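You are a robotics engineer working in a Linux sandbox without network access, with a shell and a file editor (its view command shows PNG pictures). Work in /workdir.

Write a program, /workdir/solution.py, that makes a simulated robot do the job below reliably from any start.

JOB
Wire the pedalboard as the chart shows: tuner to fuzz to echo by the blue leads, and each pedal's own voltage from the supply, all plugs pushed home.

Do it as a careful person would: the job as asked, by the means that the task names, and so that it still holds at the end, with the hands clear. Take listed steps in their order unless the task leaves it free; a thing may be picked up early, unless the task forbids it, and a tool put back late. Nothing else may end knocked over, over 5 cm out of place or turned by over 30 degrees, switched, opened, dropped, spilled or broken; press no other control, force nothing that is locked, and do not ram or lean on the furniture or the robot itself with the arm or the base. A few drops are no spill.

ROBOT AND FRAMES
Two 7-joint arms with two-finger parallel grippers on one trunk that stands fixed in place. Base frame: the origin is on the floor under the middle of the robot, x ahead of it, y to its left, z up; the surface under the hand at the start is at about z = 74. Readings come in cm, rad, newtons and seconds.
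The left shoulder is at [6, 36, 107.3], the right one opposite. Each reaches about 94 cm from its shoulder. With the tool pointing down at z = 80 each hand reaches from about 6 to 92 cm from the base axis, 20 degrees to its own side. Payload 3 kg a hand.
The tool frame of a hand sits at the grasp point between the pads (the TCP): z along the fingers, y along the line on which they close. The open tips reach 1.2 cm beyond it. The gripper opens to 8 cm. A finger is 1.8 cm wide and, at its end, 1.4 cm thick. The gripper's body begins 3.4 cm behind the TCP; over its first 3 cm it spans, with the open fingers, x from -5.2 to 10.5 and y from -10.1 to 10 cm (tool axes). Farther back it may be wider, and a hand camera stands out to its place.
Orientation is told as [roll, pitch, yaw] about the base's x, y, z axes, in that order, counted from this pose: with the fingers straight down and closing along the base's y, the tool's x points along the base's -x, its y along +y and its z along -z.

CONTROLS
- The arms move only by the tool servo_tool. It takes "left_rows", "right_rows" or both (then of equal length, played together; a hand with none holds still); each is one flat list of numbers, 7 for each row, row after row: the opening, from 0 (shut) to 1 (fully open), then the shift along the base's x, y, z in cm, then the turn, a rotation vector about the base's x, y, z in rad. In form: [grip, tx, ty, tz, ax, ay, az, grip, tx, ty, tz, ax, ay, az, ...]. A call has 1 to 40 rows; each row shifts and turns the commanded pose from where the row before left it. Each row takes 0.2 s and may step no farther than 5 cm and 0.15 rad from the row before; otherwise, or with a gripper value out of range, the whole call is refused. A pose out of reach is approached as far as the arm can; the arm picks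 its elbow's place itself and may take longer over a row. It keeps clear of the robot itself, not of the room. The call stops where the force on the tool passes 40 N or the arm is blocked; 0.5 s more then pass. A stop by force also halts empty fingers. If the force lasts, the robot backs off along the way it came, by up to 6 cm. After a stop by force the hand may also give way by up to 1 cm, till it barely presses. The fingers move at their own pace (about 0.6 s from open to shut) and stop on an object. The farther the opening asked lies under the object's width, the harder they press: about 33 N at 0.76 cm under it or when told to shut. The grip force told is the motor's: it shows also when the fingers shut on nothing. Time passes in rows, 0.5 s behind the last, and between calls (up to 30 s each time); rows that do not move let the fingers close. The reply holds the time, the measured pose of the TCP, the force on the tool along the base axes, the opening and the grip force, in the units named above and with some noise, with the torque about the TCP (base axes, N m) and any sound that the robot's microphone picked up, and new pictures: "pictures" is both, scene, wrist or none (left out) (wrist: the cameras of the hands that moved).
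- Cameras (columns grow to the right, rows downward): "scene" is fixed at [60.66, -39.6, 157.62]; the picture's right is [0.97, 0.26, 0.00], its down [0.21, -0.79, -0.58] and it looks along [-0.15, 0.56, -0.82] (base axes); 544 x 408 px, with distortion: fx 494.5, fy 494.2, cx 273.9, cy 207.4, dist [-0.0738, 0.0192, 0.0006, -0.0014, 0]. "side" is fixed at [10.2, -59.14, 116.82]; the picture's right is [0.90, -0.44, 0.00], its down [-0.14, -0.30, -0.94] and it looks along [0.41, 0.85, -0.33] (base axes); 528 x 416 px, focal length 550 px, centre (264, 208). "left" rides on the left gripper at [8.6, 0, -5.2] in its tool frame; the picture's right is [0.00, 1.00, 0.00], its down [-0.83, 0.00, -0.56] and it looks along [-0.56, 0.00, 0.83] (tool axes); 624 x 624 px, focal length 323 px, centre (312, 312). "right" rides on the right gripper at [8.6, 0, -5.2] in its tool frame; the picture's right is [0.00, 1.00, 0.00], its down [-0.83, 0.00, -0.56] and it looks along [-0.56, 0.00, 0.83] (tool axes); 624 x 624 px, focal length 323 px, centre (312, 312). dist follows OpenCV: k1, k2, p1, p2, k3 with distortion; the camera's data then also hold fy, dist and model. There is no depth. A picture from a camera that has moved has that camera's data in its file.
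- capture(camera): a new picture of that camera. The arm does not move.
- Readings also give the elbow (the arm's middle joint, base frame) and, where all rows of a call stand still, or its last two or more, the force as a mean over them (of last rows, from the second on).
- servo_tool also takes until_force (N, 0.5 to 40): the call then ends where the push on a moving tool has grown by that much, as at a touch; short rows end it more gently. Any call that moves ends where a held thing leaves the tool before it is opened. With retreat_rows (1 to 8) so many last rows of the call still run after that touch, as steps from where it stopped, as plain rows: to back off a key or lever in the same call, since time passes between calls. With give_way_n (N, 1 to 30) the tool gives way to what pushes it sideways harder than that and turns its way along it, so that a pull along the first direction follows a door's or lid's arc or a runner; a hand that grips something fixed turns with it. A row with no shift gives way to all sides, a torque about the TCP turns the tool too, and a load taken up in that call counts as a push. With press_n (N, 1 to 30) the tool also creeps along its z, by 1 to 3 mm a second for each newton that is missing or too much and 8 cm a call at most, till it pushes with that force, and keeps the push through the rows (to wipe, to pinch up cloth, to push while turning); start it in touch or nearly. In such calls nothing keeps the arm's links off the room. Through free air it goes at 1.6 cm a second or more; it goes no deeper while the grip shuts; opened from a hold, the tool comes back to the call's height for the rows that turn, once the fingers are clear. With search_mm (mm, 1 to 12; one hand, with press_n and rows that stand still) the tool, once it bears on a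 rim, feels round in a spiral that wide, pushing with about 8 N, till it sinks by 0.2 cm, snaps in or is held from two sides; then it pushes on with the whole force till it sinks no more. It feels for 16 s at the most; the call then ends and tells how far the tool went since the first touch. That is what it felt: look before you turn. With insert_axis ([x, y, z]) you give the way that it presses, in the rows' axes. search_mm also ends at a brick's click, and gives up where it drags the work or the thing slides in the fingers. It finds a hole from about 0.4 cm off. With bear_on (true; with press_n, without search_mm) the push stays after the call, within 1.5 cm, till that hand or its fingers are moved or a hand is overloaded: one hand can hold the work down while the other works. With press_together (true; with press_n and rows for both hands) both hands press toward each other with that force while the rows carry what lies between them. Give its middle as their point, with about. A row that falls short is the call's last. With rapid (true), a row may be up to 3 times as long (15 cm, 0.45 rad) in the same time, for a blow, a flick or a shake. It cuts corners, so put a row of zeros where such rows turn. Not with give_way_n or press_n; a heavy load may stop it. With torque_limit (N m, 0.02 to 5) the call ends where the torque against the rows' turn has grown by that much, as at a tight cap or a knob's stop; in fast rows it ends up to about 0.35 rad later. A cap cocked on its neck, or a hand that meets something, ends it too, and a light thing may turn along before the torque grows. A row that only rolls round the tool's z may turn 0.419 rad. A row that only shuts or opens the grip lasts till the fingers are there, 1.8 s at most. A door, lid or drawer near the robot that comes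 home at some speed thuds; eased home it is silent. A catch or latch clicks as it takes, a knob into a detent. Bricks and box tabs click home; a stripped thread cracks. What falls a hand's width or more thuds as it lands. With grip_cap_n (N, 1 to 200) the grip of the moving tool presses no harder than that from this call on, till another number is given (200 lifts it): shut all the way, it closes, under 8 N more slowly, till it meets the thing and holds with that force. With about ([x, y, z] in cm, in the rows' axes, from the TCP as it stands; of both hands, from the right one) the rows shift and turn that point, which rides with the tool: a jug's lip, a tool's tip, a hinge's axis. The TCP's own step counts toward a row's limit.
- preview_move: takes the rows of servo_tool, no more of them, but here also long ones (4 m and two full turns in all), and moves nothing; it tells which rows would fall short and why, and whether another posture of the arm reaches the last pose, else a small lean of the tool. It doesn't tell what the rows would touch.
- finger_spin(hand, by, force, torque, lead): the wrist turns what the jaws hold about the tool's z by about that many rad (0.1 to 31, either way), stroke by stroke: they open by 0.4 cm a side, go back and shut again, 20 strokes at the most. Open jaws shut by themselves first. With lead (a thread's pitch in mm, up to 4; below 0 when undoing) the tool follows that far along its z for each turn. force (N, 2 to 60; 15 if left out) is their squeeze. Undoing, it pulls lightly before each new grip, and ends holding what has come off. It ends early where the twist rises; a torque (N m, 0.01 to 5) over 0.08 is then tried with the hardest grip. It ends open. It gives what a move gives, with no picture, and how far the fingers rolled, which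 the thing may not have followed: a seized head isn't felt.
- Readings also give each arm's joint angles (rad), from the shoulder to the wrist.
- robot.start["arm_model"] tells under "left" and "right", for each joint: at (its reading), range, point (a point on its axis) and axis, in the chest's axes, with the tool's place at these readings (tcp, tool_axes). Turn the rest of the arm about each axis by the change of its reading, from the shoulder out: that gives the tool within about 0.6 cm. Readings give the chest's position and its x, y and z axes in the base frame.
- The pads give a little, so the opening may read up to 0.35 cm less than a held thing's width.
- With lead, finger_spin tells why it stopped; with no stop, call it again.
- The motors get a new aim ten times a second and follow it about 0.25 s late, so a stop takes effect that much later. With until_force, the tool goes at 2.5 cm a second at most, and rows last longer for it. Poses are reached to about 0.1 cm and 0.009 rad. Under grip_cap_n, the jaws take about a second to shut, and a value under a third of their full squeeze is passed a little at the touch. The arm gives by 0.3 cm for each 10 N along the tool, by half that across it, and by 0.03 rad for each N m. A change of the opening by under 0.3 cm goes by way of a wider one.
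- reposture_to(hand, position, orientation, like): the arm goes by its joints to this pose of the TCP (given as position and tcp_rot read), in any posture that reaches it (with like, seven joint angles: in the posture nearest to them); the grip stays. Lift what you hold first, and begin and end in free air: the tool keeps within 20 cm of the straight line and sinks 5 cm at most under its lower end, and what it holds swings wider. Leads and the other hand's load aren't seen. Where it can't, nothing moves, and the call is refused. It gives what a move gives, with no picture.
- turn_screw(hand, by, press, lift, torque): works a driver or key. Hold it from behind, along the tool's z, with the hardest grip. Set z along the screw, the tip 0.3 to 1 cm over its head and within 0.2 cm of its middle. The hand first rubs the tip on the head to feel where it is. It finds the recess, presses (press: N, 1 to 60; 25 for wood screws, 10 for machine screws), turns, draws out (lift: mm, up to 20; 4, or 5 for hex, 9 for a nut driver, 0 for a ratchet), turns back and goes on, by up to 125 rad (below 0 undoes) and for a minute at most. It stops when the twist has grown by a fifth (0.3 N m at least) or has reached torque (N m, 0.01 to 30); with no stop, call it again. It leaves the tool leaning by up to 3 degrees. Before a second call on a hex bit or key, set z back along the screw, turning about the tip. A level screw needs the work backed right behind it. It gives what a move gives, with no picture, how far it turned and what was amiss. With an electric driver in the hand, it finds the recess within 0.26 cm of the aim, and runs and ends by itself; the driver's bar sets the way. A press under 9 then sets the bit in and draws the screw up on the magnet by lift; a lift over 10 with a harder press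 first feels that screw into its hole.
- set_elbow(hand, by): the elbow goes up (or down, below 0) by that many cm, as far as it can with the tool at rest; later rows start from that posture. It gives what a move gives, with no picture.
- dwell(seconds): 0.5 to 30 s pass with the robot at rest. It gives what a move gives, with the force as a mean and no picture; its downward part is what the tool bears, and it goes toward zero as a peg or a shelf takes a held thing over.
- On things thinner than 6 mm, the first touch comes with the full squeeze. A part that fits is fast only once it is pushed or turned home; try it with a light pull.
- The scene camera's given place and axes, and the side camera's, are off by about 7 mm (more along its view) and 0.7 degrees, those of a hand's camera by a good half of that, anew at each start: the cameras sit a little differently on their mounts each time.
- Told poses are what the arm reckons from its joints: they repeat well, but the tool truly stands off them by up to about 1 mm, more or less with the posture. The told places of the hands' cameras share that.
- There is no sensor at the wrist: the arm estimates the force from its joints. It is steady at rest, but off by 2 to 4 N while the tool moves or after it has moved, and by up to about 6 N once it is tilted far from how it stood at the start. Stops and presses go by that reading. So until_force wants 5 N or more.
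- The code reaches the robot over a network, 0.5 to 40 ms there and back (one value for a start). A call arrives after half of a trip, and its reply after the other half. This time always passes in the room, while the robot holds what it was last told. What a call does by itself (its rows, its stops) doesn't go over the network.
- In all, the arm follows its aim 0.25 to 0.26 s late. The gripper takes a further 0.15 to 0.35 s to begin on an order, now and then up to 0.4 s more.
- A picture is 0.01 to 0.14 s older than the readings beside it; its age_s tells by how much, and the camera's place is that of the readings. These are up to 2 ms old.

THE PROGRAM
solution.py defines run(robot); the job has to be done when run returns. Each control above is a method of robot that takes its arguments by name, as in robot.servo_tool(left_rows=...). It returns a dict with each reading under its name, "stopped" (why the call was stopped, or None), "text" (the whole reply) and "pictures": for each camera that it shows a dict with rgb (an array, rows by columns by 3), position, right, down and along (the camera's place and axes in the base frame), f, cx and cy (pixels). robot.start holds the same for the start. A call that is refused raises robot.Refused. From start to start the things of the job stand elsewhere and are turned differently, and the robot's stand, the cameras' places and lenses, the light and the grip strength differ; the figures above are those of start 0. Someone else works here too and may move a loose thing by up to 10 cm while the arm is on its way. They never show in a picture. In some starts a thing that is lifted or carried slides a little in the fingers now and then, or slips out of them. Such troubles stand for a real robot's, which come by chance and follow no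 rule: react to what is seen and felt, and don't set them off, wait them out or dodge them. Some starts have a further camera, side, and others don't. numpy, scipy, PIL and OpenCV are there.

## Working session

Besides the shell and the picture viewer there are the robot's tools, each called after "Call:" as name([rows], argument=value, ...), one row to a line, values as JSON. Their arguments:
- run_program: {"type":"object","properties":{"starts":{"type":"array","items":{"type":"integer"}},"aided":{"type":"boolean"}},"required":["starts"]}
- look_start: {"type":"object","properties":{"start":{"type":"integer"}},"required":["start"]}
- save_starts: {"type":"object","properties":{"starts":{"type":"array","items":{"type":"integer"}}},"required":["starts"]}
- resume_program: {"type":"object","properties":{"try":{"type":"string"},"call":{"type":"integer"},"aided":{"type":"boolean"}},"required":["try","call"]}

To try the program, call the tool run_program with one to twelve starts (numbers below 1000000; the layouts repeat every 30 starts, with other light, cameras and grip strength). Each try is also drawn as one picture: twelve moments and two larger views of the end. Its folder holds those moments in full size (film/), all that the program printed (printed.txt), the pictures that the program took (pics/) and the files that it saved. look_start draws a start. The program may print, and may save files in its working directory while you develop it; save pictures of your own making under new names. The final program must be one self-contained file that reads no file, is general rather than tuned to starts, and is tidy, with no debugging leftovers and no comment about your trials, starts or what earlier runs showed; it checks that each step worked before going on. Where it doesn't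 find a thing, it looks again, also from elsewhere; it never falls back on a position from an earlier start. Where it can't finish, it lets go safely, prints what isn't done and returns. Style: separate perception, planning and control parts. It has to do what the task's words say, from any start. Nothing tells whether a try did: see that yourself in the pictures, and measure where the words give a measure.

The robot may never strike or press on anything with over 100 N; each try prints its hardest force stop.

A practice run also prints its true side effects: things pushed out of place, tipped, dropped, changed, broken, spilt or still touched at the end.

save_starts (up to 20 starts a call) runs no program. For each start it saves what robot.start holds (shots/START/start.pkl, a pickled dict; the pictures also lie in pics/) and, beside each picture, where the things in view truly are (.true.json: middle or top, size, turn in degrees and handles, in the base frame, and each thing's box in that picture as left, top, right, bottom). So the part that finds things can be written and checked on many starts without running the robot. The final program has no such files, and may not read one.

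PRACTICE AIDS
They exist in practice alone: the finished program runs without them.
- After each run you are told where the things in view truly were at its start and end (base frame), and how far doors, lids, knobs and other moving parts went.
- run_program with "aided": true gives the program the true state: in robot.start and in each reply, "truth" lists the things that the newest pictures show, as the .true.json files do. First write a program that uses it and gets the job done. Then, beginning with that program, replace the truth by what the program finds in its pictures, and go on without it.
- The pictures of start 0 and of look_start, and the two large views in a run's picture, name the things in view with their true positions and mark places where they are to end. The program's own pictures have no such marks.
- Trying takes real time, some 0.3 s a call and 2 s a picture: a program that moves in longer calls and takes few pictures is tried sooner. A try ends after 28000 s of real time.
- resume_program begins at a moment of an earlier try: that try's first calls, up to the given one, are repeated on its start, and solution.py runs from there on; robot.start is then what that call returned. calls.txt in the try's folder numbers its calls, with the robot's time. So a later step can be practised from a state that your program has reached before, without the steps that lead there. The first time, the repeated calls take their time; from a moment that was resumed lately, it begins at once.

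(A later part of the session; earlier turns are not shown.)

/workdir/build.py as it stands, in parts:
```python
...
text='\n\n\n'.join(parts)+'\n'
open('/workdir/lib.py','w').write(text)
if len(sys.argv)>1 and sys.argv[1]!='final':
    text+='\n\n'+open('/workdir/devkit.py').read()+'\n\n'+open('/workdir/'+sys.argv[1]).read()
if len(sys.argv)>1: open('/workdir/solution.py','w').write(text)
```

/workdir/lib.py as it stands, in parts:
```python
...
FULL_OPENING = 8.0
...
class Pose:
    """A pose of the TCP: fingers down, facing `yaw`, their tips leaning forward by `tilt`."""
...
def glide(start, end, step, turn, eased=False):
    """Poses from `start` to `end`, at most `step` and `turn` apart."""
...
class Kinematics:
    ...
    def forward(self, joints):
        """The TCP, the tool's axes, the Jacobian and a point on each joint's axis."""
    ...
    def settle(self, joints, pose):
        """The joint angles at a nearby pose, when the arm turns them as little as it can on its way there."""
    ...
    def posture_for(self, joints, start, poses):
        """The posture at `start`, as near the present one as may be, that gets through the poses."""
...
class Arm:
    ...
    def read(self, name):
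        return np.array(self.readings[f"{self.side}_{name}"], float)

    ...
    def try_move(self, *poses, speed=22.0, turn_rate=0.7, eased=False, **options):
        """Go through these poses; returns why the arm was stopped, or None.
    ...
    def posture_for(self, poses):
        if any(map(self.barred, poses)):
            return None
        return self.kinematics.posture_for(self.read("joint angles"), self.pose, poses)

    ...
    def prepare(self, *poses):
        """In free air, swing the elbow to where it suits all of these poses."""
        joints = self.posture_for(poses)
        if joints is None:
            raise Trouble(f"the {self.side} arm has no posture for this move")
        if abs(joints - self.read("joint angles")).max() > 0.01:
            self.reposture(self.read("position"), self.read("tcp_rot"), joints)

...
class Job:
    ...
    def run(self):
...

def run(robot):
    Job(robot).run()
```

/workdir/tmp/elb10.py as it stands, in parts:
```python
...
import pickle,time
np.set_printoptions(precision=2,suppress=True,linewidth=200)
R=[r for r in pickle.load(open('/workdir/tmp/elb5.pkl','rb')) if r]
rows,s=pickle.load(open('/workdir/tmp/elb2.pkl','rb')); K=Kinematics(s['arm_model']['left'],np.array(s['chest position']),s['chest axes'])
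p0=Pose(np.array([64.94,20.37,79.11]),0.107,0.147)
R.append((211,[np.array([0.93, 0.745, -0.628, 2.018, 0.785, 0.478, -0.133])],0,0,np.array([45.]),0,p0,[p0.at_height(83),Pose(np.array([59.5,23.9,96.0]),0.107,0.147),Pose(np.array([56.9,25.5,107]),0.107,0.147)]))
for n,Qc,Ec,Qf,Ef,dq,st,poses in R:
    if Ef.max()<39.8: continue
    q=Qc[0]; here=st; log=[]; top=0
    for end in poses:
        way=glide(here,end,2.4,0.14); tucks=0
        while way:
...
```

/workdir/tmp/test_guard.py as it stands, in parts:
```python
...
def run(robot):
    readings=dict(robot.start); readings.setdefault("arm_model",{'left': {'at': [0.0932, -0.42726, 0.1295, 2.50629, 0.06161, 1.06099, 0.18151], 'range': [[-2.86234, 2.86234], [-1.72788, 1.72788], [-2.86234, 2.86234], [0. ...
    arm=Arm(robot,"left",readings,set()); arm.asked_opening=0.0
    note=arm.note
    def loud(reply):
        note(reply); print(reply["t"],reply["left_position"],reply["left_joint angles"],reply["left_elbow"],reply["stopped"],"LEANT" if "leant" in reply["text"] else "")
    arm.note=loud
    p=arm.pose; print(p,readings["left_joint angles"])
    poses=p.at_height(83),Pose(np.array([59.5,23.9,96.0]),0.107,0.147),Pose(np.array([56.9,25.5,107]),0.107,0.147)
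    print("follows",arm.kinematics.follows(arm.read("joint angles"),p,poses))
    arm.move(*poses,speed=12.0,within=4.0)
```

Call:
run_program(starts=[222,223,224,225,226,227,228,229,230,231,232,233])

```text
start 222: the program ran to its end; ended at 484 s after 226 calls; force stops 0; side effects: none; picture: runs/044_start222/film.png
truly, at the start (base frame, cm): blue patch lead middle [49.0, 27.1, 74.5]; patch plug middle [47.2, 38.4, 74.7], turned -2.0 degrees; patch plug middle [51.4, 38.5, 74.7], turned -2.0 degrees; blue patch lead middle [57.5, 15.5, 74.3]; patch plug middle [61.4, 4.6, 74.7], turned -171.0 degrees; patch plug middle [57.2, 3.9, 74.7], turned -171.0 degrees; black power lead middle [59.8, 34.7, 74.3]; power plug middle [55.9, 44.4, 74.5], turned 11.0 degrees; power plug middle [60.0, 45.2, 74.5], turned 11.0 degrees; black power lead middle [47.5, 19.4, 74.3]; power plug middle [51.5, 9.8, 74.5], turned -173.0 degrees; power plug middle [47.3, 8.9, 74.5], turned -169.0 degrees; door lever middle [33.9, 65.1, 102.1], turned to -0.0 degrees (shut 0.0, open 40.0); rectifier valve middle [69.2, -8.4, 79.4], turned -65.0 degrees; small valve middle [63.4, -8.4, 78.2], turned -30.0 degrees; small valve middle [63.4, -13.6, 78.2], turned -70.0 degrees
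truly, at the end (base frame, cm): blue patch lead middle [53.3, 30.7, 76.0]; patch plug middle [64.3, 34.0, 77.8], turned -87.0 degrees; patch plug middle [64.6, 28.8, 77.8], turned -87.0 degrees; blue patch lead middle [54.8, 13.3, 76.0]; patch plug middle [65.0, 21.6, 77.8], turned -87.0 degrees; patch plug middle [65.7, 6.4, 77.8], turned -88.0 degrees; black power lead middle [55.3, 8.7, 76.0]; power plug middle [64.6, 15.9, 77.8], turned -87.0 degrees; power plug middle [65.3, 2.8, 77.8], turned -87.0 degrees; black power lead middle [56.4, 17.2, 76.8]; power plug middle [64.1, 25.1, 77.9], turned 95.0 degrees; power plug middle [64.8, 12.0, 77.8], turned 93.0 degrees; door lever middle [33.9, 65.1, 102.1], turned to -0.0 degrees (shut 0.0, open 40.0)
truly, parts that move: door lever turns from 0 (shut) to 40 (open) degrees: -0 at the start, -0 to -0 on the way, -0 at the end; door turns from 0 (shut) to 100 (open) degrees: 0 at the start, 0 to 0 on the way, 0 at the end
Taking a blue plug to echo in with the left hand.
Taking a blue plug to fuzz out with the left hand.
Taking a blue plug to fuzz in with the left hand.
Taking a blue plug to tuner out with the left hand.
Taking a black plug to supply 9 V with the left hand.
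Trouble: something is in the way of the fingers
Taking a black plug to supply 18 V with the left hand.
Taking a black plug to echo 18 V with the left hand.
Taking a black cord to a better place with the left hand.
Taking a black plug to supply 9 V with the left hand.
Taking a black plug to fuzz 9 V with the left hand.
The pedalboard is wired.

start 223: the program ran to its end; ended at 435 s after 195 calls; force stops 0; side effects: none; picture: runs/044_start223/film.png
truly, at the start (base frame, cm): blue patch lead middle [37.3, 19.9, 74.3]; patch plug middle [38.0, 31.4, 74.7], turned -14.0 degrees; patch plug middle [42.1, 30.4, 74.7], turned -14.0 degrees; blue patch lead middle [48.1, 3.6, 74.5]; patch plug middle [52.6, -7.1, 74.7], turned -168.0 degrees; patch plug middle [48.0, -8.0, 74.7], turned -172.0 degrees; black power lead middle [53.2, 13.0, 74.3]; power plug middle [49.8, 22.9, 74.5], turned 7.0 degrees; power plug middle [54.0, 23.3, 74.5], turned 6.0 degrees; black power lead middle [45.5, 0.9, 74.3]; power plug middle [43.8, -9.4, 74.5], turned 159.0 degrees; power plug middle [39.9, -8.0, 74.5], turned 159.0 degrees; door lever middle [23.9, 55.1, 102.1], turned to -0.0 degrees (shut 0.0, open 40.0); small valve middle [53.4, -18.4, 78.2], turned -30.0 degrees; fuse middle [47.5, -18.4, 76.0], turned -90.0 degrees; rectifier valve middle [59.2, -18.4, 79.4], turned -65.0 degrees
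truly, at the end (base frame, cm): blue patch lead middle [48.8, 26.3, 76.0]; patch plug middle [60.2, 27.9, 77.8], turned -95.0 degrees; patch plug middle [59.7, 22.8, 77.8], turned -96.0 degrees; blue patch lead middle [47.6, 9.0, 76.0]; patch plug middle [58.9, 15.6, 77.8], turned -96.0 degrees; patch plug middle [57.3, 0.5, 77.8], turned -96.0 degrees; black power lead middle [47.4, 4.8, 76.1]; power plug middle [57.7, 10.1, 77.8], turned -96.0 degrees; power plug middle [56.2, -3.0, 77.8], turned -97.0 degrees; black power lead middle [48.4, 13.5, 75.9]; power plug middle [58.7, 19.3, 77.8], turned -96.0 degrees; power plug middle [57.3, 6.2, 77.8], turned -96.0 degrees; door lever middle [23.9, 55.1, 102.1], turned to -0.0 degrees (shut 0.0, open 40.0); amplifier chassis middle [57.0, -45.0, 79.9], turned -90.0 degrees; pilot bulb middle [47.5, -23.6, 76.5], turned -90.0 degrees; small valve middle [53.4, -23.6, 78.2], turned -70.0 degrees
truly, parts that move: door lever turns from 0 (shut) to 40 (open) degrees: -0 at the start, -0 to -0 on the way, -0 at the end
Taking a blue plug to echo in with the left hand.
Taking a blue plug to fuzz out with the left hand.
Taking a black cord to a better place with the left hand.
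Taking a black plug to supply 9 V with the left hand.
Taking a black plug to fuzz 9 V with the left hand.
Taking a black plug to supply 18 V with the left hand.
Taking a black plug to echo 18 V with the left hand.
Taking a blue plug to fuzz in with the left hand.
Taking a blue plug to tuner out with the left hand.
The pedalboard is wired.

start 224: the program ran to its end; ended at 588 s after 270 calls; force stops 1, the hardest at 40 N; side effects: none; picture: runs/044_start224/film.png
truly, at the start (base frame, cm): blue patch lead middle [51.8, 15.6, 74.3]; patch plug middle [49.0, 26.8, 74.7], turned 3.0 degrees; patch plug middle [53.2, 27.1, 74.7], turned 3.0 degrees; blue patch lead middle [69.0, 15.7, 74.3]; patch plug middle [65.7, 4.6, 74.7], turned 153.0 degrees; patch plug middle [62.0, 6.5, 74.7], turned 153.0 degrees; black power lead middle [63.6, 24.4, 74.3]; power plug middle [61.0, 34.5, 74.5], turned 3.0 degrees; power plug middle [65.2, 34.7, 74.5], turned 3.0 degrees; black power lead middle [63.5, 4.6, 74.5]; power plug middle [62.5, -5.6, 74.5], turned 165.0 degrees; power plug middle [58.4, -4.5, 74.5], turned 165.0 degrees; door lever middle [33.9, 60.1, 102.1], turned to -0.0 degrees (shut 0.0, open 40.0); fuse middle [57.5, -13.4, 76.0], turned -90.0 degrees; small valve middle [63.4, -13.4, 78.2], turned -30.0 degrees; pilot bulb middle [57.5, -18.6, 76.5], turned -90.0 degrees
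truly, at the end (base frame, cm): blue patch lead middle [60.8, 17.1, 76.0]; patch plug middle [71.5, 24.3, 77.8], turned -90.0 degrees; patch plug middle [71.3, 9.2, 77.8], turned -91.0 degrees; blue patch lead middle [60.4, 34.1, 76.1]; patch plug middle [71.6, 36.8, 77.8], turned -90.0 degrees; patch plug middle [71.6, 31.6, 77.8], turned -91.0 degrees; black power lead middle [61.0, 12.4, 76.0]; power plug middle [70.8, 18.8, 77.8], turned -90.0 degrees; power plug middle [70.7, 5.6, 77.8], turned -91.0 degrees; black power lead middle [61.1, 21.2, 76.0]; power plug middle [70.9, 28.0, 77.8], turned -90.0 degrees; power plug middle [70.8, 14.8, 77.8], turned -91.0 degrees; door lever middle [33.9, 60.1, 102.1], turned to -0.0 degrees (shut 0.0, open 40.0); door middle [5.0, 60.1, 99.9], turned to -0.0 degrees (shut 0.0, open 100.0)
truly, parts that move: door lever turns from 0 (shut) to 40 (open) degrees: -0 at the start, -0 to -0 on the way, -0 at the end; door turns from 0 (shut) to 100 (open) degrees: -0 at the start, -0 to -0 on the way, -0 at the end
Taking a black plug to a better place with the left hand.
Taking a blue cord to a better place with the left hand.
Taking a blue plug to fuzz out with the left hand.
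Taking a blue plug to echo in with the left hand.
Taking a black plug to supply 18 V with the left hand.
Taking a black plug to echo 18 V with the left hand.
Taking a black plug to supply 9 V with the left hand.
Taking a black plug to fuzz 9 V with the left hand.
Taking a blue plug to tuner out with the left hand.
Laying the lead in tuner out again with the left hand.
Taking a blue plug to fuzz in with the left hand.
Taking a blue plug to tuner out with the left hand.
Trouble: the left hand did not get there: stopped in row 9 (left hand): the arm was blocked (forearm on something outside); the commanded pose is now the measured one
The pedalboard is wired.

start 225: the program ran to its end; ended at 379 s after 176 calls; force stops 0; side effects: none; picture: runs/044_start225/film.png
truly, at the start (base frame, cm): blue patch lead middle [53.0, 27.8, 74.3]; patch plug middle [49.1, 38.7, 74.7], turned 9.0 degrees; patch plug middle [53.3, 39.4, 74.7], turned 9.0 degrees; blue patch lead middle [54.5, 11.3, 74.3]; patch plug middle [63.2, 3.8, 74.7], turned -142.0 degrees; patch plug middle [59.9, 1.2, 74.7], turned -141.0 degrees; black power lead middle [62.2, 26.4, 74.3]; power plug middle [63.3, 36.8, 74.5], turned -18.0 degrees; power plug middle [67.3, 35.5, 74.5], turned -18.0 degrees; black power lead middle [47.3, 21.4, 74.3]; power plug middle [55.0, 13.7, 74.6], turned -147.0 degrees; power plug middle [48.2, 10.7, 74.5], turned -162.0 degrees; rectifier valve middle [69.2, -13.4, 79.4], turned -65.0 degrees; small valve middle [63.4, -13.4, 78.2], turned -30.0 degrees; door lever middle [33.9, 60.1, 102.1], turned to -0.0 degrees (shut 0.0, open 40.0); small valve middle [63.4, -18.6, 78.2], turned -70.0 degrees
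truly, at the end (base frame, cm): blue patch lead middle [60.9, 29.6, 76.0]; patch plug middle [72.2, 31.8, 77.8], turned -92.0 degrees; patch plug middle [72.0, 26.6, 77.8], turned -92.0 degrees; blue patch lead middle [60.9, 12.4, 76.1]; patch plug middle [71.7, 19.4, 77.8], turned -91.0 degrees; patch plug middle [71.2, 4.2, 77.8], turned -92.0 degrees; black power lead middle [61.0, 7.9, 76.1]; power plug middle [70.9, 13.8, 77.8], turned -92.0 degrees; power plug middle [70.4, 0.7, 77.8], turned -92.0 degrees; black power lead middle [61.3, 16.4, 75.9]; power plug middle [71.2, 23.0, 77.8], turned -91.0 degrees; power plug middle [70.8, 9.8, 77.8], turned -92.0 degrees; door lever middle [33.9, 60.1, 102.1], turned to -0.0 degrees (shut 0.0, open 40.0); door middle [5.0, 60.1, 99.9], turned to 0.0 degrees (shut 0.0, open 100.0)
truly, parts that move: door lever turns from 0 (shut) to 40 (open) degrees: -0 at the start, -0 to -0 on the way, -0 at the end; door turns from 0 (shut) to 100 (open) degrees: 0 at the start, 0 to 0 on the way, 0 at the end
Taking a black plug to supply 9 V with the left hand.
Taking a black plug to fuzz 9 V with the left hand.
Taking a blue plug to fuzz out with the left hand.
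Taking a blue plug to echo in with the left hand.
Taking a black plug to supply 18 V with the left hand.
Taking a black plug to echo 18 V with the left hand.
Taking a blue plug to fuzz in with the left hand.
Taking a blue plug to tuner out with the left hand.
The pedalboard is wired.

start 226: the program ran to its end; ended at 460 s after 216 calls; force stops 0; side effects: none; picture: runs/044_start226/film.png
truly, at the start (base frame, cm): blue patch lead middle [60.5, 10.0, 74.9]; patch plug middle [58.8, 21.5, 74.7], turned -4.0 degrees; patch plug middle [62.8, 21.2, 74.7], turned -3.0 degrees; blue patch lead middle [70.1, 2.9, 74.3]; patch plug middle [72.7, -8.3, 74.7], turned -177.0 degrees; patch plug middle [68.6, -8.6, 74.7], turned -177.0 degrees; black power lead middle [70.4, 28.5, 74.3]; power plug middle [68.8, 38.8, 74.5], turned -3.0 degrees; power plug middle [73.0, 38.6, 74.5], turned -3.0 degrees; black power lead middle [64.5, 14.5, 74.3]; power plug middle [62.4, 4.2, 74.5], turned 157.0 degrees; power plug middle [58.6, 5.9, 74.5], turned 157.0 degrees; door lever middle [43.9, 55.1, 102.1], turned to -0.0 degrees (shut 0.0, open 40.0); fuse middle [67.5, -18.4, 76.0], turned -90.0 degrees; small valve middle [73.4, -18.4, 78.2], turned -30.0 degrees; pilot bulb middle [67.5, -23.6, 76.5], turned -90.0 degrees
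truly, at the end (base frame, cm): blue patch lead middle [66.8, 22.4, 76.0]; patch plug middle [78.1, 24.5, 77.8], turned -93.0 degrees; patch plug middle [77.8, 19.3, 77.8], turned -93.0 degrees; blue patch lead middle [66.3, 5.3, 76.0]; patch plug middle [77.4, 12.1, 77.8], turned -93.0 degrees; patch plug middle [76.5, -3.1, 77.8], turned -93.0 degrees; black power lead middle [66.4, 0.7, 76.0]; power plug middle [76.4, 6.5, 77.8], turned -93.0 degrees; power plug middle [75.6, -6.7, 77.8], turned -93.0 degrees; black power lead middle [66.9, 9.9, 75.9]; power plug middle [76.9, 15.7, 77.8], turned -93.0 degrees; power plug middle [76.2, 2.5, 77.8], turned -93.0 degrees; door lever middle [43.9, 55.1, 102.1], turned to -0.0 degrees (shut 0.0, open 40.0); door middle [15.0, 55.1, 99.9], turned to 0.0 degrees (shut 0.0, open 100.0)
truly, parts that move: door lever turns from 0 (shut) to 40 (open) degrees: -0 at the start, -0 to -0 on the way, -0 at the end; door turns from 0 (shut) to 100 (open) degrees: 0 at the start, 0 to 0 on the way, 0 at the end
Taking a blue cord to a better place with the left hand.
Taking a blue plug to tuner out with the left hand.
Taking a blue plug to fuzz in with the left hand.
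Taking a black plug to fuzz 9 V with the left hand.
Taking a black plug to supply 9 V with the left hand.
Taking a blue plug to fuzz out with the left hand.
Taking a blue plug to echo in with the right hand.
Taking a black plug to supply 18 V with the left hand.
Taking a black plug to echo 18 V with the right hand.
The pedalboard is wired.

start 227: the program ran to its end; ended at 442 s after 210 calls; force stops 0; side effects: none; picture: runs/044_start227/film.png
truly, at the start (base frame, cm): blue patch lead middle [56.8, 20.1, 74.5]; patch plug middle [49.7, 29.2, 74.7], turned 27.0 degrees; patch plug middle [53.5, 31.1, 74.7], turned 28.0 degrees; blue patch lead middle [64.3, 2.1, 74.5]; patch plug middle [62.7, -9.3, 74.7], turned 162.0 degrees; patch plug middle [58.7, -8.0, 74.7], turned 160.0 degrees; black power lead middle [63.4, 15.3, 74.3]; power plug middle [60.6, 24.8, 74.6], turned 0.0 degrees; power plug middle [62.5, 25.8, 74.5], turned 15.0 degrees; black power lead middle [52.0, 5.3, 74.3]; power plug middle [53.5, -5.0, 74.5], turned 177.0 degrees; power plug middle [49.3, -4.8, 74.5], turned 177.0 degrees; door lever middle [33.9, 55.1, 102.1], turned to -0.0 degrees (shut 0.0, open 40.0); rectifier valve middle [69.2, -18.4, 79.4], turned -65.0 degrees; small valve middle [63.4, -18.4, 78.2], turned -30.0 degrees; power valve middle [75.0, -18.4, 78.7], turned -50.0 degrees
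truly, at the end (base frame, cm): blue patch lead middle [54.4, 24.9, 76.0]; patch plug middle [65.5, 27.8, 77.8], turned -90.0 degrees; patch plug middle [65.6, 22.6, 77.8], turned -89.0 degrees; blue patch lead middle [55.1, 7.6, 76.0]; patch plug middle [65.6, 15.4, 77.8], turned -89.0 degrees; patch plug middle [65.7, 0.3, 77.8], turned -90.0 degrees; black power lead middle [55.4, 12.3, 76.0]; power plug middle [65.1, 5.8, 77.8], turned 90.0 degrees; black power lead middle [55.4, 3.3, 76.2]; power plug middle [65.0, 9.8, 77.9], turned -89.0 degrees; power plug middle [65.2, -3.4, 77.8], turned -90.0 degrees; door middle [5.0, 55.1, 99.9], turned to 0.0 degrees (shut 0.0, open 100.0)
truly, parts that move: door lever turns from 0 (shut) to 40 (open) degrees: -0 at the start, -0 to -0 on the way, -0 at the end; door turns from 0 (shut) to 100 (open) degrees: 0 at the start, 0 to 0 on the way, 0 at the end
Dragging a blue lead into the open with the left hand.
Taking a blue plug to a better place with the left hand.
Taking a blue plug to echo in with the left hand.
Taking a blue plug to fuzz out with the left hand.
Taking a black plug to supply 9 V with the left hand.
Taking a black plug to fuzz 9 V with the left hand.
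Taking a blue plug to fuzz in with the left hand.
Taking a blue plug to tuner out with the left hand.
Taking a black plug to supply 18 V with the left hand.
Taking a black plug to echo 18 V with the left hand.
The pedalboard is wired.

start 228: the program ran to its end; ended at 406 s after 193 calls; force stops 0; side effects: none; picture: runs/044_start228/film.png
truly, at the start (base frame, cm): blue patch lead middle [51.6, 24.7, 74.3]; patch plug middle [49.6, 36.0, 74.7], turned 0.0 degrees; patch plug middle [53.8, 36.0, 74.7], turned 0.0 degrees; blue patch lead middle [58.6, 5.4, 74.5]; patch plug middle [61.2, -5.7, 74.7], turned -177.0 degrees; patch plug middle [57.1, -6.1, 74.7], turned -179.0 degrees; black power lead middle [56.9, 16.5, 74.3]; power plug middle [55.9, 27.0, 74.5], turned -5.0 degrees; power plug middle [60.1, 26.5, 74.5], turned -6.0 degrees; black power lead middle [49.7, 3.4, 74.3]; power plug middle [51.8, -6.8, 74.5], turned -180.0 degrees; power plug middle [47.6, -6.8, 74.5], turned -180.0 degrees; door lever middle [33.9, 55.1, 102.1], turned to -0.0 degrees (shut 0.0, open 40.0); rectifier valve middle [69.2, -18.4, 79.4], turned -65.0 degrees; small valve middle [63.4, -18.4, 78.2], turned -30.0 degrees; small valve middle [63.4, -23.6, 78.2], turned -70.0 degrees
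truly, at the end (base frame, cm): blue patch lead middle [54.0, 25.7, 76.0]; patch plug middle [65.2, 28.3, 77.8], turned -91.0 degrees; patch plug middle [65.1, 23.1, 77.8], turned -91.0 degrees; blue patch lead middle [54.1, 8.4, 76.0]; patch plug middle [64.9, 15.8, 77.8], turned -91.0 degrees; patch plug middle [64.6, 0.7, 77.8], turned -92.0 degrees; black power lead middle [54.3, 4.1, 76.2]; power plug middle [64.2, 10.3, 77.9], turned -90.0 degrees; power plug middle [63.9, -2.9, 77.8], turned -91.0 degrees; black power lead middle [54.6, 13.0, 75.9]; power plug middle [64.4, 19.5, 77.8], turned -91.0 degrees; power plug middle [64.1, 6.3, 77.8], turned -91.0 degrees; door lever middle [33.9, 55.1, 102.1], turned to -0.0 degrees (shut 0.0, open 40.0); door middle [5.0, 55.1, 99.9], turned to 0.0 degrees (shut 0.0, open 100.0)
truly, parts that move: door lever turns from 0 (shut) to 40 (open) degrees: -0 at the start, -0 to -0 on the way, -0 at the end; door turns from 0 (shut) to 100 (open) degrees: 0 at the start, 0 to 0 on the way, 0 at the end
Taking a blue plug to a better place with the left hand.
Taking a blue plug to echo in with the left hand.
Taking a blue plug to fuzz out with the left hand.
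Taking a black plug to supply 9 V with the left hand.
Taking a black plug to fuzz 9 V with the left hand.
Taking a black plug to supply 18 V with the left hand.
Taking a black plug to echo 18 V with the left hand.
Taking a blue plug to fuzz in with the left hand.
Taking a blue plug to tuner out with the left hand.
The pedalboard is wired.

start 229: the program ran to its end; ended at 524 s after 246 calls; force stops 0; side effects: none; picture: runs/044_start229/film.png
truly, at the start (base frame, cm): blue patch lead middle [60.0, 14.0, 74.5]; patch plug middle [56.1, 25.1, 74.7], turned 8.0 degrees; patch plug middle [60.1, 25.4, 74.7], turned 10.0 degrees; blue patch lead middle [65.0, 5.4, 74.5]; patch plug middle [66.3, -6.3, 74.7], turned 178.0 degrees; patch plug middle [62.0, -5.6, 74.7], turned 176.0 degrees; black power lead middle [64.6, 23.7, 74.3]; power plug middle [62.9, 34.0, 74.5], turned -2.0 degrees; power plug middle [67.1, 33.8, 74.5], turned -2.0 degrees; black power lead middle [55.4, 14.5, 74.4]; power plug middle [57.3, 4.9, 74.6], turned 174.0 degrees; power plug middle [53.8, 3.7, 74.5], turned -176.0 degrees; door lever middle [38.9, 55.1, 102.1], turned to -0.0 degrees (shut 0.0, open 40.0); small valve middle [68.4, -18.4, 78.2], turned -30.0 degrees; rectifier valve middle [74.2, -18.4, 79.4], turned -65.0 degrees; small valve middle [68.4, -23.6, 78.2], turned -70.0 degrees
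truly, at the end (base frame, cm): blue patch lead middle [59.0, 22.3, 76.4]; patch plug middle [70.2, 20.5, 77.8], turned 94.0 degrees; patch plug middle [69.9, 25.7, 77.8], turned 94.0 degrees; blue patch lead middle [60.6, 5.0, 76.3]; patch plug middle [70.7, 13.3, 77.8], turned -86.0 degrees; patch plug middle [71.7, -1.8, 77.8], turned -87.0 degrees; black power lead middle [60.5, 9.2, 76.4]; power plug middle [69.8, 16.8, 77.8], turned -85.0 degrees; power plug middle [70.7, 3.7, 77.8], turned -86.0 degrees; black power lead middle [61.2, 0.4, 76.1]; power plug middle [71.3, -5.5, 77.8], turned 93.0 degrees; power plug middle [70.4, 7.7, 77.8], turned 94.0 degrees; door lever middle [38.9, 55.1, 102.1], turned to -0.0 degrees (shut 0.0, open 40.0); door middle [10.0, 55.1, 99.9], turned to 0.0 degrees (shut 0.0, open 100.0)
truly, parts that move: door lever turns from 0 (shut) to 40 (open) degrees: -0 at the start, -0 to -0 on the way, -0 at the end; door turns from 0 (shut) to 100 (open) degrees: 0 at the start, 0 to 0 on the way, 0 at the end
Taking a blue cord to a better place with the right hand.
Taking a blue cord to a better place with the left hand.
Taking a black cord to a better place with the left hand.
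Taking a black plug to echo 18 V with the left hand.
Taking a black plug to supply 18 V with the left hand.
Taking a blue plug to echo in with the left hand.
Taking a blue plug to fuzz out with the left hand.
Taking a black plug to supply 9 V with the left hand.
Taking a black plug to fuzz 9 V with the left hand.
Taking a blue plug to fuzz in with the left hand.
Taking a blue plug to tuner out with the left hand.
The pedalboard is wired.

start 230: the program ran to its end; ended at 368 s after 180 calls; force stops 0; side effects: none; picture: runs/044_start230/film.png
truly, at the start (base frame, cm): blue patch lead middle [44.0, 29.5, 74.3]; patch plug middle [44.3, 41.1, 74.7], turned -12.0 degrees; patch plug middle [48.4, 40.2, 74.7], turned -12.0 degrees; blue patch lead middle [52.5, 18.2, 74.5]; patch plug middle [56.5, 7.3, 74.7], turned -169.0 degrees; patch plug middle [53.3, 6.8, 74.7], turned -166.0 degrees; black power lead middle [55.3, 27.8, 74.3]; power plug middle [52.5, 37.9, 74.5], turned 4.0 degrees; power plug middle [56.6, 38.2, 74.5], turned 4.0 degrees; black power lead middle [45.9, 4.9, 74.3]; power plug middle [46.7, -5.6, 74.5], turned 173.0 degrees; power plug middle [42.6, -5.0, 74.5], turned 173.0 degrees; door lever middle [28.9, 60.1, 102.1], turned to -0.0 degrees (shut 0.0, open 40.0); rectifier valve middle [64.2, -13.4, 79.4], turned -65.0 degrees; small valve middle [58.4, -13.4, 78.2], turned -30.0 degrees; power valve middle [70.0, -13.4, 78.7], turned -50.0 degrees
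truly, at the end (base frame, cm): blue patch lead middle [49.8, 32.7, 76.1]; patch plug middle [60.9, 35.9, 77.8], turned -88.0 degrees; patch plug middle [61.1, 30.7, 77.8], turned -88.0 degrees; blue patch lead middle [50.9, 15.4, 76.0]; patch plug middle [61.3, 23.5, 77.8], turned -88.0 degrees; patch plug middle [61.8, 8.3, 77.8], turned -88.0 degrees; black power lead middle [51.3, 11.2, 76.2]; power plug middle [60.8, 17.8, 77.9], turned -87.0 degrees; power plug middle [61.3, 4.7, 77.8], turned -89.0 degrees; black power lead middle [51.1, 20.0, 76.0]; power plug middle [60.5, 27.0, 77.8], turned -87.0 degrees; power plug middle [61.0, 13.9, 77.8], turned -88.0 degrees; door lever middle [28.9, 60.1, 102.1], turned to -0.0 degrees (shut 0.0, open 40.0); amplifier chassis middle [62.0, -40.0, 79.9], turned -90.0 degrees
truly, parts that move: door lever turns from 0 (shut) to 40 (open) degrees: -0 at the start, -0 to -0 on the way, -0 at the end
Taking a blue plug to echo in with the left hand.
Taking a blue plug to fuzz out with the left hand.
Taking a black plug to supply 9 V with the left hand.
Taking a black plug to fuzz 9 V with the left hand.
Taking a black plug to supply 18 V with the left hand.
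Taking a black plug to echo 18 V with the left hand.
Taking a blue plug to fuzz in with the left hand.
Taking a blue plug to tuner out with the left hand.
The pedalboard is wired.

start 231: the program ran to its end; ended at 369 s after 180 calls; force stops 0; side effects: none; picture: runs/044_start231/film.png
truly, at the start (base frame, cm): blue patch lead middle [39.8, 25.4, 74.3]; patch plug middle [39.3, 36.9, 74.7], turned -8.0 degrees; patch plug middle [43.5, 36.3, 74.7], turned -8.0 degrees; blue patch lead middle [48.9, 4.0, 74.3]; patch plug middle [51.4, -7.3, 74.7], turned -178.0 degrees; patch plug middle [47.2, -7.4, 74.7], turned -178.0 degrees; black power lead middle [39.8, 23.0, 74.7]; power plug middle [46.2, 29.6, 74.6], turned 148.0 degrees; power plug middle [48.6, 28.9, 74.6], turned 118.0 degrees; black power lead middle [39.8, 2.3, 74.3]; power plug middle [43.6, -6.3, 74.5], turned -176.0 degrees; power plug middle [39.5, -9.1, 74.5], turned -174.0 degrees; rectifier valve middle [59.2, -18.4, 79.4], turned -65.0 degrees; small valve middle [53.4, -18.4, 78.2], turned -30.0 degrees; fuse middle [47.5, -18.4, 76.0], turned -90.0 degrees; small valve middle [53.4, -23.6, 78.2], turned -70.0 degrees
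truly, at the end (base frame, cm): blue patch lead middle [45.4, 31.4, 76.0]; patch plug middle [56.7, 33.4, 77.8], turned -94.0 degrees; patch plug middle [56.3, 28.2, 77.8], turned -94.0 degrees; blue patch lead middle [44.7, 14.0, 76.0]; patch plug middle [55.8, 21.0, 77.8], turned -94.0 degrees; patch plug middle [54.8, 5.9, 77.8], turned -94.0 degrees; black power lead middle [45.9, 18.8, 77.0]; power plug middle [55.4, 24.7, 77.8], turned -88.0 degrees; power plug middle [54.6, 11.5, 77.9], turned 85.0 degrees; black power lead middle [44.7, 9.6, 76.1]; power plug middle [54.8, 15.5, 77.8], turned -94.0 degrees; power plug middle [53.9, 2.3, 77.8], turned -94.0 degrees; door lever middle [23.9, 55.1, 102.1], turned to -0.0 degrees (shut 0.0, open 40.0); amplifier chassis middle [57.0, -45.0, 79.9], turned -90.0 degrees; pilot bulb middle [47.5, -23.6, 76.5], turned -90.0 degrees; small valve middle [53.4, -23.6, 78.2], turned -70.0 degrees
truly, parts that move: door lever turns from 0 (shut) to 40 (open) degrees: -0 at the start, -0 to -0 on the way, -0 at the end
Taking a blue plug to echo in with the left hand.
Taking a blue plug to fuzz out with the left hand.
Taking a black plug to supply 18 V with the left hand.
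Taking a black plug to echo 18 V with the left hand.
Taking a black plug to supply 9 V with the left hand.
Taking a black plug to fuzz 9 V with the left hand.
Taking a blue plug to fuzz in with the left hand.
Taking a blue plug to tuner out with the left hand.
The pedalboard is wired.

start 232: the program ran to its end; ended at 368 s after 176 calls; force stops 0; side effects: none; picture: runs/044_start232/film.png
truly, at the start (base frame, cm): blue patch lead middle [48.3, 17.3, 74.5]; patch plug middle [47.0, 28.6, 74.7], turned -4.0 degrees; patch plug middle [51.3, 28.5, 74.7], turned -5.0 degrees; blue patch lead middle [59.3, 2.7, 74.3]; patch plug middle [61.3, -8.7, 74.7], turned 179.0 degrees; patch plug middle [57.1, -8.6, 74.7], turned 179.0 degrees; black power lead middle [58.5, 24.8, 74.3]; power plug middle [58.2, 35.2, 74.5], turned -10.0 degrees; power plug middle [62.4, 34.5, 74.5], turned -10.0 degrees; black power lead middle [46.5, 10.1, 74.2]; power plug middle [51.6, 1.0, 74.5], turned -162.0 degrees; power plug middle [47.6, -0.3, 74.5], turned -162.0 degrees; fuse middle [57.5, -18.4, 76.0], turned -90.0 degrees; small valve middle [63.4, -18.4, 78.2], turned -30.0 degrees; pilot bulb middle [57.5, -23.6, 76.5], turned -90.0 degrees; pedalboard middle [74.5, 16.0, 77.9], turned -96.0 degrees
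truly, at the end (base frame, cm): blue patch lead middle [56.8, 13.7, 76.0]; patch plug middle [68.2, 19.9, 77.8], turned -96.0 degrees; patch plug middle [66.5, 4.8, 77.8], turned -97.0 degrees; blue patch lead middle [58.2, 30.6, 76.0]; patch plug middle [69.5, 32.2, 77.8], turned -96.0 degrees; patch plug middle [69.0, 27.0, 77.8], turned -96.0 degrees; black power lead middle [57.6, 17.9, 76.0]; power plug middle [67.9, 23.5, 77.8], turned -96.0 degrees; power plug middle [66.5, 10.4, 77.8], turned -97.0 degrees; black power lead middle [56.7, 9.1, 76.0]; power plug middle [67.0, 14.4, 77.8], turned -96.0 degrees; power plug middle [65.5, 1.2, 77.8], turned -96.0 degrees; door lever middle [33.9, 55.1, 102.1], turned to -0.0 degrees (shut 0.0, open 40.0); door middle [5.0, 55.1, 99.9], turned to 0.0 degrees (shut 0.0, open 100.0)
truly, parts that move: door turns from 0 (shut) to 100 (open) degrees: 0 at the start, 0 to 0 on the way, 0 at the end; door lever turns from 0 (shut) to 40 (open) degrees: -0 at the start, -0 to -0 on the way, -0 at the end
Taking a blue plug to fuzz out with the left hand.
Taking a blue plug to echo in with the left hand.
Taking a black plug to supply 9 V with the left hand.
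Taking a black plug to fuzz 9 V with the left hand.
Taking a blue plug to fuzz in with the left hand.
Taking a blue plug to tuner out with the left hand.
Taking a black plug to supply 18 V with the left hand.
Taking a black plug to echo 18 V with the left hand.
The pedalboard is wired.

start 233: the program ran to its end; ended at 570 s after 267 calls; force stops 0; side effects: none; picture: runs/044_start233/film.png
truly, at the start (base frame, cm): blue patch lead middle [51.7, 14.6, 74.4]; patch plug middle [51.1, 26.2, 74.7], turned -8.0 degrees; patch plug middle [55.4, 25.5, 74.7], turned -8.0 degrees; blue patch lead middle [64.6, 9.5, 74.3]; patch plug middle [61.7, -1.6, 74.7], turned 156.0 degrees; patch plug middle [57.9, 0.2, 74.7], turned 154.0 degrees; black power lead middle [54.8, 24.4, 74.3]; power plug middle [54.8, 34.9, 74.5], turned -11.0 degrees; power plug middle [58.9, 34.0, 74.5], turned -12.0 degrees; black power lead middle [66.5, -0.5, 74.3]; power plug middle [65.7, -10.9, 74.5], turned 164.0 degrees; power plug middle [61.6, -9.7, 74.5], turned 164.0 degrees; door lever middle [33.9, 55.1, 102.1], turned to -0.0 degrees (shut 0.0, open 40.0); fuse middle [57.5, -18.4, 76.0], turned -90.0 degrees; small valve middle [63.4, -18.4, 78.2], turned -30.0 degrees; pilot bulb middle [57.5, -23.6, 76.5], turned -90.0 degrees
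truly, at the end (base frame, cm): blue patch lead middle [57.7, 12.6, 76.0]; patch plug middle [68.3, 20.3, 77.8], turned -90.0 degrees; patch plug middle [68.3, 5.1, 77.8], turned -91.0 degrees; blue patch lead middle [57.1, 30.0, 76.1]; patch plug middle [68.3, 32.7, 77.8], turned -90.0 degrees; patch plug middle [68.3, 27.5, 77.8], turned -90.0 degrees; black power lead middle [58.0, 17.0, 75.9]; power plug middle [67.7, 23.9, 77.8], turned -90.0 degrees; power plug middle [67.6, 10.7, 77.8], turned -90.0 degrees; black power lead middle [58.1, 8.5, 76.0]; power plug middle [67.7, 14.7, 77.8], turned -90.0 degrees; power plug middle [67.7, 1.5, 77.8], turned -90.0 degrees; door lever middle [33.9, 55.1, 102.1], turned to -0.0 degrees (shut 0.0, open 40.0); door middle [5.0, 55.1, 99.9], turned to 0.0 degrees (shut 0.0, open 100.0)
truly, parts that move: door lever turns from 0 (shut) to 40 (open) degrees: -0 at the start, -0 to -0 on the way, -0 at the end; door turns from 0 (shut) to 100 (open) degrees: 0 at the start, 0 to 0 on the way, 0 at the end
Taking a blue plug to echo in with the left hand.
Taking a blue plug to fuzz out with the left hand.
Taking a black plug to supply 9 V with the left hand.
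Taking a black plug to fuzz 9 V with the left hand.
Raking a blue lead away from the board with the left hand.
Dragging a blue lead into the open with the left hand.
Dragging a blue lead into the open with the left hand.
Taking a blue plug to fuzz in with the left hand.
Taking a blue plug to tuner out with the left hand.
Taking a black plug to supply 18 V with the left hand.
Trouble: there is no room for the fingers
Taking a black plug to echo 18 V with the left hand.
Laying the lead in echo 18 V again with the left hand.
Taking a black plug to supply 18 V with the left hand.
Taking a black plug to echo 18 V with the left hand.
The pedalboard is wired.
```

```bash
cd /workdir; tail -50 runs/044_start224/calls.txt; ls runs/044_start224/pics | tail -30; grep -c . runs/044_start224/printed.txt
```

```text
221 519.8 s capture
222 521.2 s servo_tool
223 524.6 s servo_tool
224 525.5 s servo_tool
225 531.4 s servo_tool
226 533.1 s servo_tool
227 534.5 s servo_tool
228 534.5 s capture
229 537.0 s servo_tool
230 541.1 s servo_tool
231 542.9 s servo_tool
232 544.5 s servo_tool
233 548.6 s servo_tool
234 549.7 s servo_tool
235 549.7 s capture
236 550.7 s servo_tool
237 550.7 s capture
238 552.3 s servo_tool
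239 552.3 s capture
240 553.2 s servo_tool
241 553.2 s capture
242 554.3 s servo_tool
243 554.3 s capture
244 555.2 s servo_tool
245 555.2 s capture
246 556.3 s servo_tool
247 556.3 s capture
248 557.2 s servo_tool
249 557.2 s capture
250 563.2 s reposture_to
251 566.9 s servo_tool
252 569.0 s reposture_to
253 570.9 s servo_tool
254 570.9 s capture
255 571.8 s servo_tool
256 571.9 s capture
257 572.9 s servo_tool
258 572.9 s capture
259 574.4 s servo_tool
260 574.4 s capture
261 575.5 s servo_tool
262 575.5 s capture
263 576.2 s servo_tool
264 576.2 s capture
265 577.3 s servo_tool
266 577.3 s capture
267 578.2 s servo_tool
268 578.2 s capture
269 584.3 s reposture_to
270 587.6 s servo_tool
279_left.json
279_left.png
281_left.json
281_left.png
283_left.json
283_left.png
285_left.json
285_left.png
287_left.json
287_left.png
289_left.json
289_left.png
291_left.json
291_left.png
297_left.json
297_left.png
299_left.json
299_left.png
301_left.json
301_left.png
303_left.json
303_left.png
305_left.json
305_left.png
307_left.json
307_left.png
309_left.json
309_left.png
311_left.json
311_left.png
14
```

View /workdir/runs/044_start224/film.png

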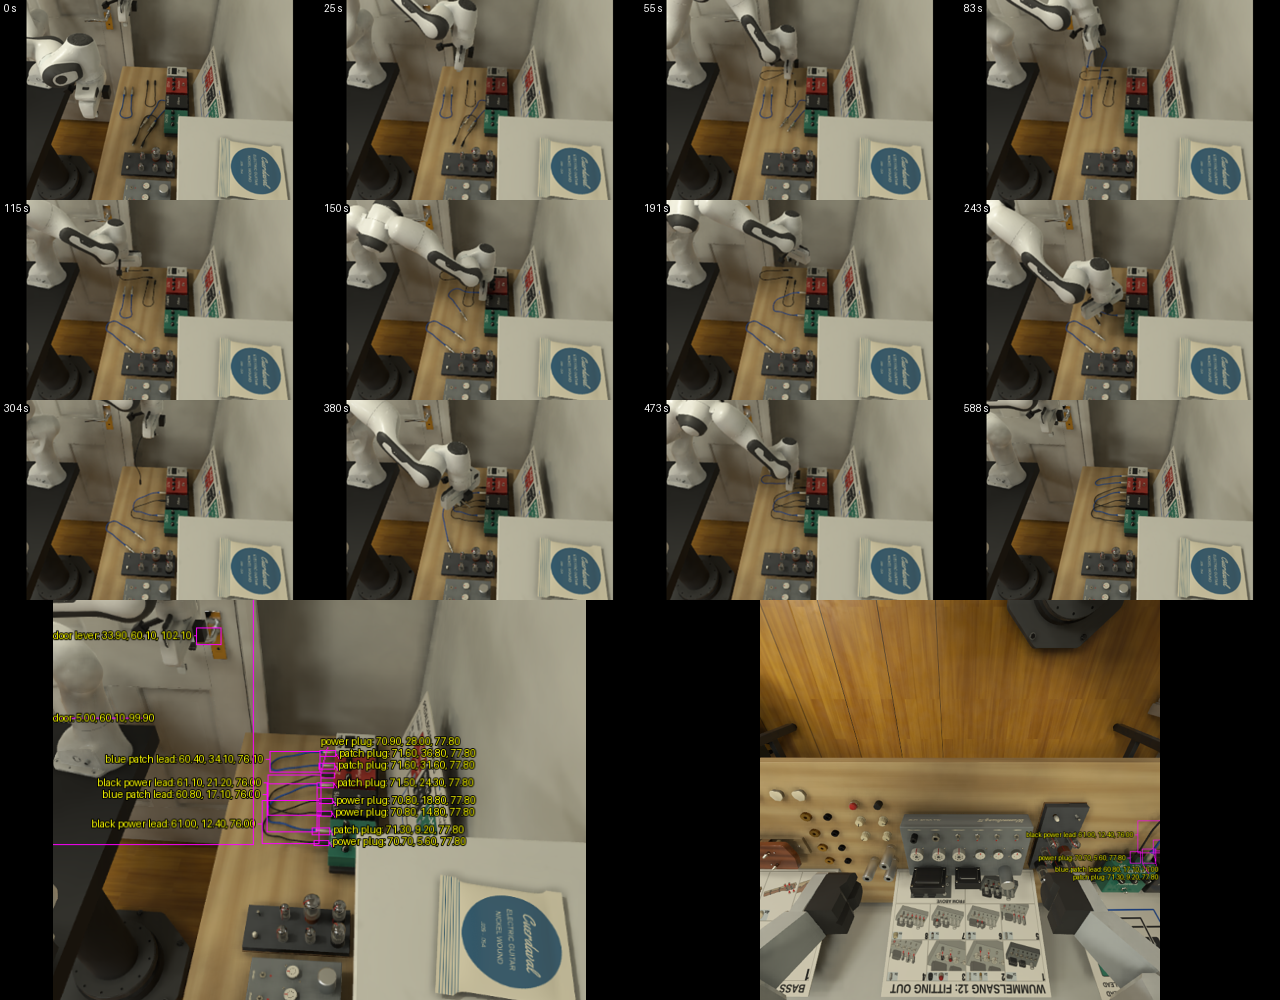

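```bash
cd /workdir && python - <<'E'
t=open('/workdir/tmp/test_guard.py').read(); t=t[t.rindex('def run(robot):'):]
head=t[:t.index('    p=arm.pose;')].replace('arm.asked_opening=0.0','arm.asked_opening=FULL_OPENING')
open('/workdir/tmp/test_head.py','w').write(head)
open('/workdir/solution.py','w').write(open('/workdir/lib.py').read()+'\n\n'+head+'''    np.set_printoptions(precision=2,suppress=True,linewidth=200)
    print("arm_model" in robot.start, readings["left_position"],readings["left_tcp_rot"],readings["left_joint angles"],readings["left_elbow"])
    K=arm.kinematics; goal=Pose(np.array([38.0,32.0,111.0]),0.0)
    print("asked",arm.posture_for([goal]))
    arm.prepare(goal)
    q=arm.read("joint angles")
    for p in glide(arm.pose,goal,4.4,0.14):
        q=K.settle(q,p); print("   ",p.position,q,K.forward(q)[3][3])
    arm.try_move(goal); print(readings["text"])
''')
E
```

```text
(no output)
```

Call:
resume_program(try="044_start224", call=249)

```text
start 224: the program ran to its end; ended at 561 s after 2 calls; force stops 2, the hardest at 40 N; side effects: door leaf is still touched; picture: runs/045_start224/film.png
truly, at the start (base frame, cm): blue patch lead middle [51.8, 15.6, 74.3]; patch plug middle [49.0, 26.8, 74.7], turned 3.0 degrees; patch plug middle [53.2, 27.1, 74.7], turned 3.0 degrees; blue patch lead middle [69.0, 15.7, 74.3]; patch plug middle [65.7, 4.6, 74.7], turned 153.0 degrees; patch plug middle [62.0, 6.5, 74.7], turned 153.0 degrees; black power lead middle [63.6, 24.4, 74.3]; power plug middle [61.0, 34.5, 74.5], turned 3.0 degrees; power plug middle [65.2, 34.7, 74.5], turned 3.0 degrees; black power lead middle [63.5, 4.6, 74.5]; power plug middle [62.5, -5.6, 74.5], turned 165.0 degrees; power plug middle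 [58.4, -4.5, 74.5], turned 165.0 degrees; door lever middle [33.9, 60.1, 102.1], turned to -0.0 degrees (shut 0.0, open 40.0); fuse middle [57.5, -13.4, 76.0], turned -90.0 degrees; small valve middle [63.4, -13.4, 78.2], turned -30.0 degrees; pilot bulb middle [57.5, -18.6, 76.5], turned -90.0 degrees
truly, at the end (base frame, cm): blue patch lead middle [60.8, 17.1, 76.0]; patch plug middle [71.5, 24.3, 77.8], turned -90.0 degrees; patch plug middle [71.3, 9.2, 77.8], turned -91.0 degrees; blue patch lead middle [60.4, 34.1, 76.1]; patch plug middle [71.6, 36.8, 77.8], turned -90.0 degrees; patch plug middle [71.6, 31.6, 77.8], turned -91.0 degrees; black power lead middle [61.0, 12.4, 76.0]; power plug middle [70.8, 18.8, 77.8], turned -90.0 degrees; power plug middle [70.7, 5.6, 77.8], turned -91.0 degrees; black power lead middle [61.1, 21.2, 76.0]; power plug middle [70.9, 28.0, 77.8], turned -90.0 degrees; power plug middle [70.8, 14.8, 77.8], turned -91.0 degrees; pedalboard middle [78.2, 21.1, 77.9], turned -91.0 degrees; door lever middle [33.9, 60.1, 102.1], turned to -0.0 degrees (shut 0.0, open 40.0); fuse middle [57.5, -13.4, 76.0], turned -90.0 degrees; small valve middle [63.4, -13.4, 78.2], turned -30.0 degrees
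truly, parts that move: door lever turns from 0 (shut) to 40 (open) degrees: -0 at the start, -0 to -0 on the way, -0 at the end
ked [ 1.18  0.81 -0.79  1.77  0.72  0.63  0.06]
558.1 [68.35, 5.6, 86.92] [1.15, 0.792, -0.75, 1.778, 0.668, 0.614, 0.089] [22.1, 13.9, 125.2] None 
    [65.59  8.   89.11] [ 1.22  0.68 -0.81  1.92  0.64  0.61  0.07] [ 20.01  15.36 128.42]
    [62.83 10.4  91.3 ] [ 1.3   0.56 -0.88  2.05  0.58  0.61  0.07] [ 17.89  17.34 131.36]
    [60.07 12.8  93.49] [ 1.4   0.43 -0.99  2.17  0.5   0.62  0.09] [ 15.75  20.02 134.09]
    [57.31 15.2  95.68] [ 1.56  0.29 -1.17  2.28  0.35  0.63  0.16] [ 13.73  23.86 136.65]
    [54.55 17.6  97.87] [ 2.08  0.08 -1.71  2.38  0.06  0.65  0.33] [ 12.41  30.67 138.91]
    [ 51.8   20.   100.05] [ 2.36  0.31 -2.02  2.44  0.35  0.76  0.09] [  6.8   26.34 138.52]
    [ 49.04  22.4  102.24] [ 2.48  0.46 -2.19  2.5   0.45  0.88 -0.03] [  2.55  24.78 137.81]
    [ 46.28  24.8  104.43] [ 2.55  0.58 -2.32  2.55  0.49  1.   -0.11] [ -1.12  23.91 136.82]
    [ 43.52  27.2  106.62] [ 2.59  0.69 -2.43  2.59  0.48  1.11 -0.17] [ -4.29  23.34 135.62]
    [ 40.76  29.6  108.81] [ 2.61  0.79 -2.52  2.61  0.45  1.23 -0.22] [ -6.95  22.92 134.31]
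    [ 38.  32. 111.] [ 2.62  0.88 -2.62  2.63  0.41  1.34 -0.27] [ -9.09  22.56 132.98]
561.0 [50.38, 21.03, 101.15] [1.471, -0.454, -1.112, 2.461, -0.599, 0.88, 0.764] [12.29, 47.21, 137.31] stopped in row 8 (left hand): the force on the tool passed its limit at 40 N (the readings are from after the stop); the commanded pose is now the measured one LEANT
t: 561.0
left_position: [50.38, 21.03, 101.15]
left_tcp_rot: [0.007, -0.108, -0.003]
left_force: [2.1, -0.6, 1.8]
left_torque: [0.16, 0.38, 0.03]
left_opening: 7.99
left_finger_force: 0.1
left_joint angles: [1.471, -0.454, -1.112, 2.461, -0.599, 0.88, 0.764]
left_elbow: [12.29, 47.21, 137.31]
right_position: [34.03, -42.03, 110.93]
right_tcp_rot: [0.0, 0.002, 0.0]
right_force: [-1.4, -0.3, 0.0]
right_torque: [0.05, -0.26, 0.18]
right_opening: 7.99
right_finger_force: 0.0
right_joint angles: [-0.026, -0.899, -0.148, 2.719, -0.12, 1.319, -0.089]
right_elbow: [-13.7, -36.71, 133.41]
left joints allow a turn about the tool's z of: [4.712, -1.571]
the left forearm leant on something, up to 83 N
chest position: [-0.0, -0.07, 107.29]
chest axes: [[1.0, 0.0002, 0.0001], [-0.0002, 1.0, 0.0007], [-0.0001, -0.0007, 1.0]]
hardest press of base, trunk or arm so far: 34 N
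stops so far: 2, the hardest at 40 N
stopped in row 8 (left hand): the force on the tool passed its limit at 40 N (the readings are from after the stop); the commanded pose is now the measured one
```

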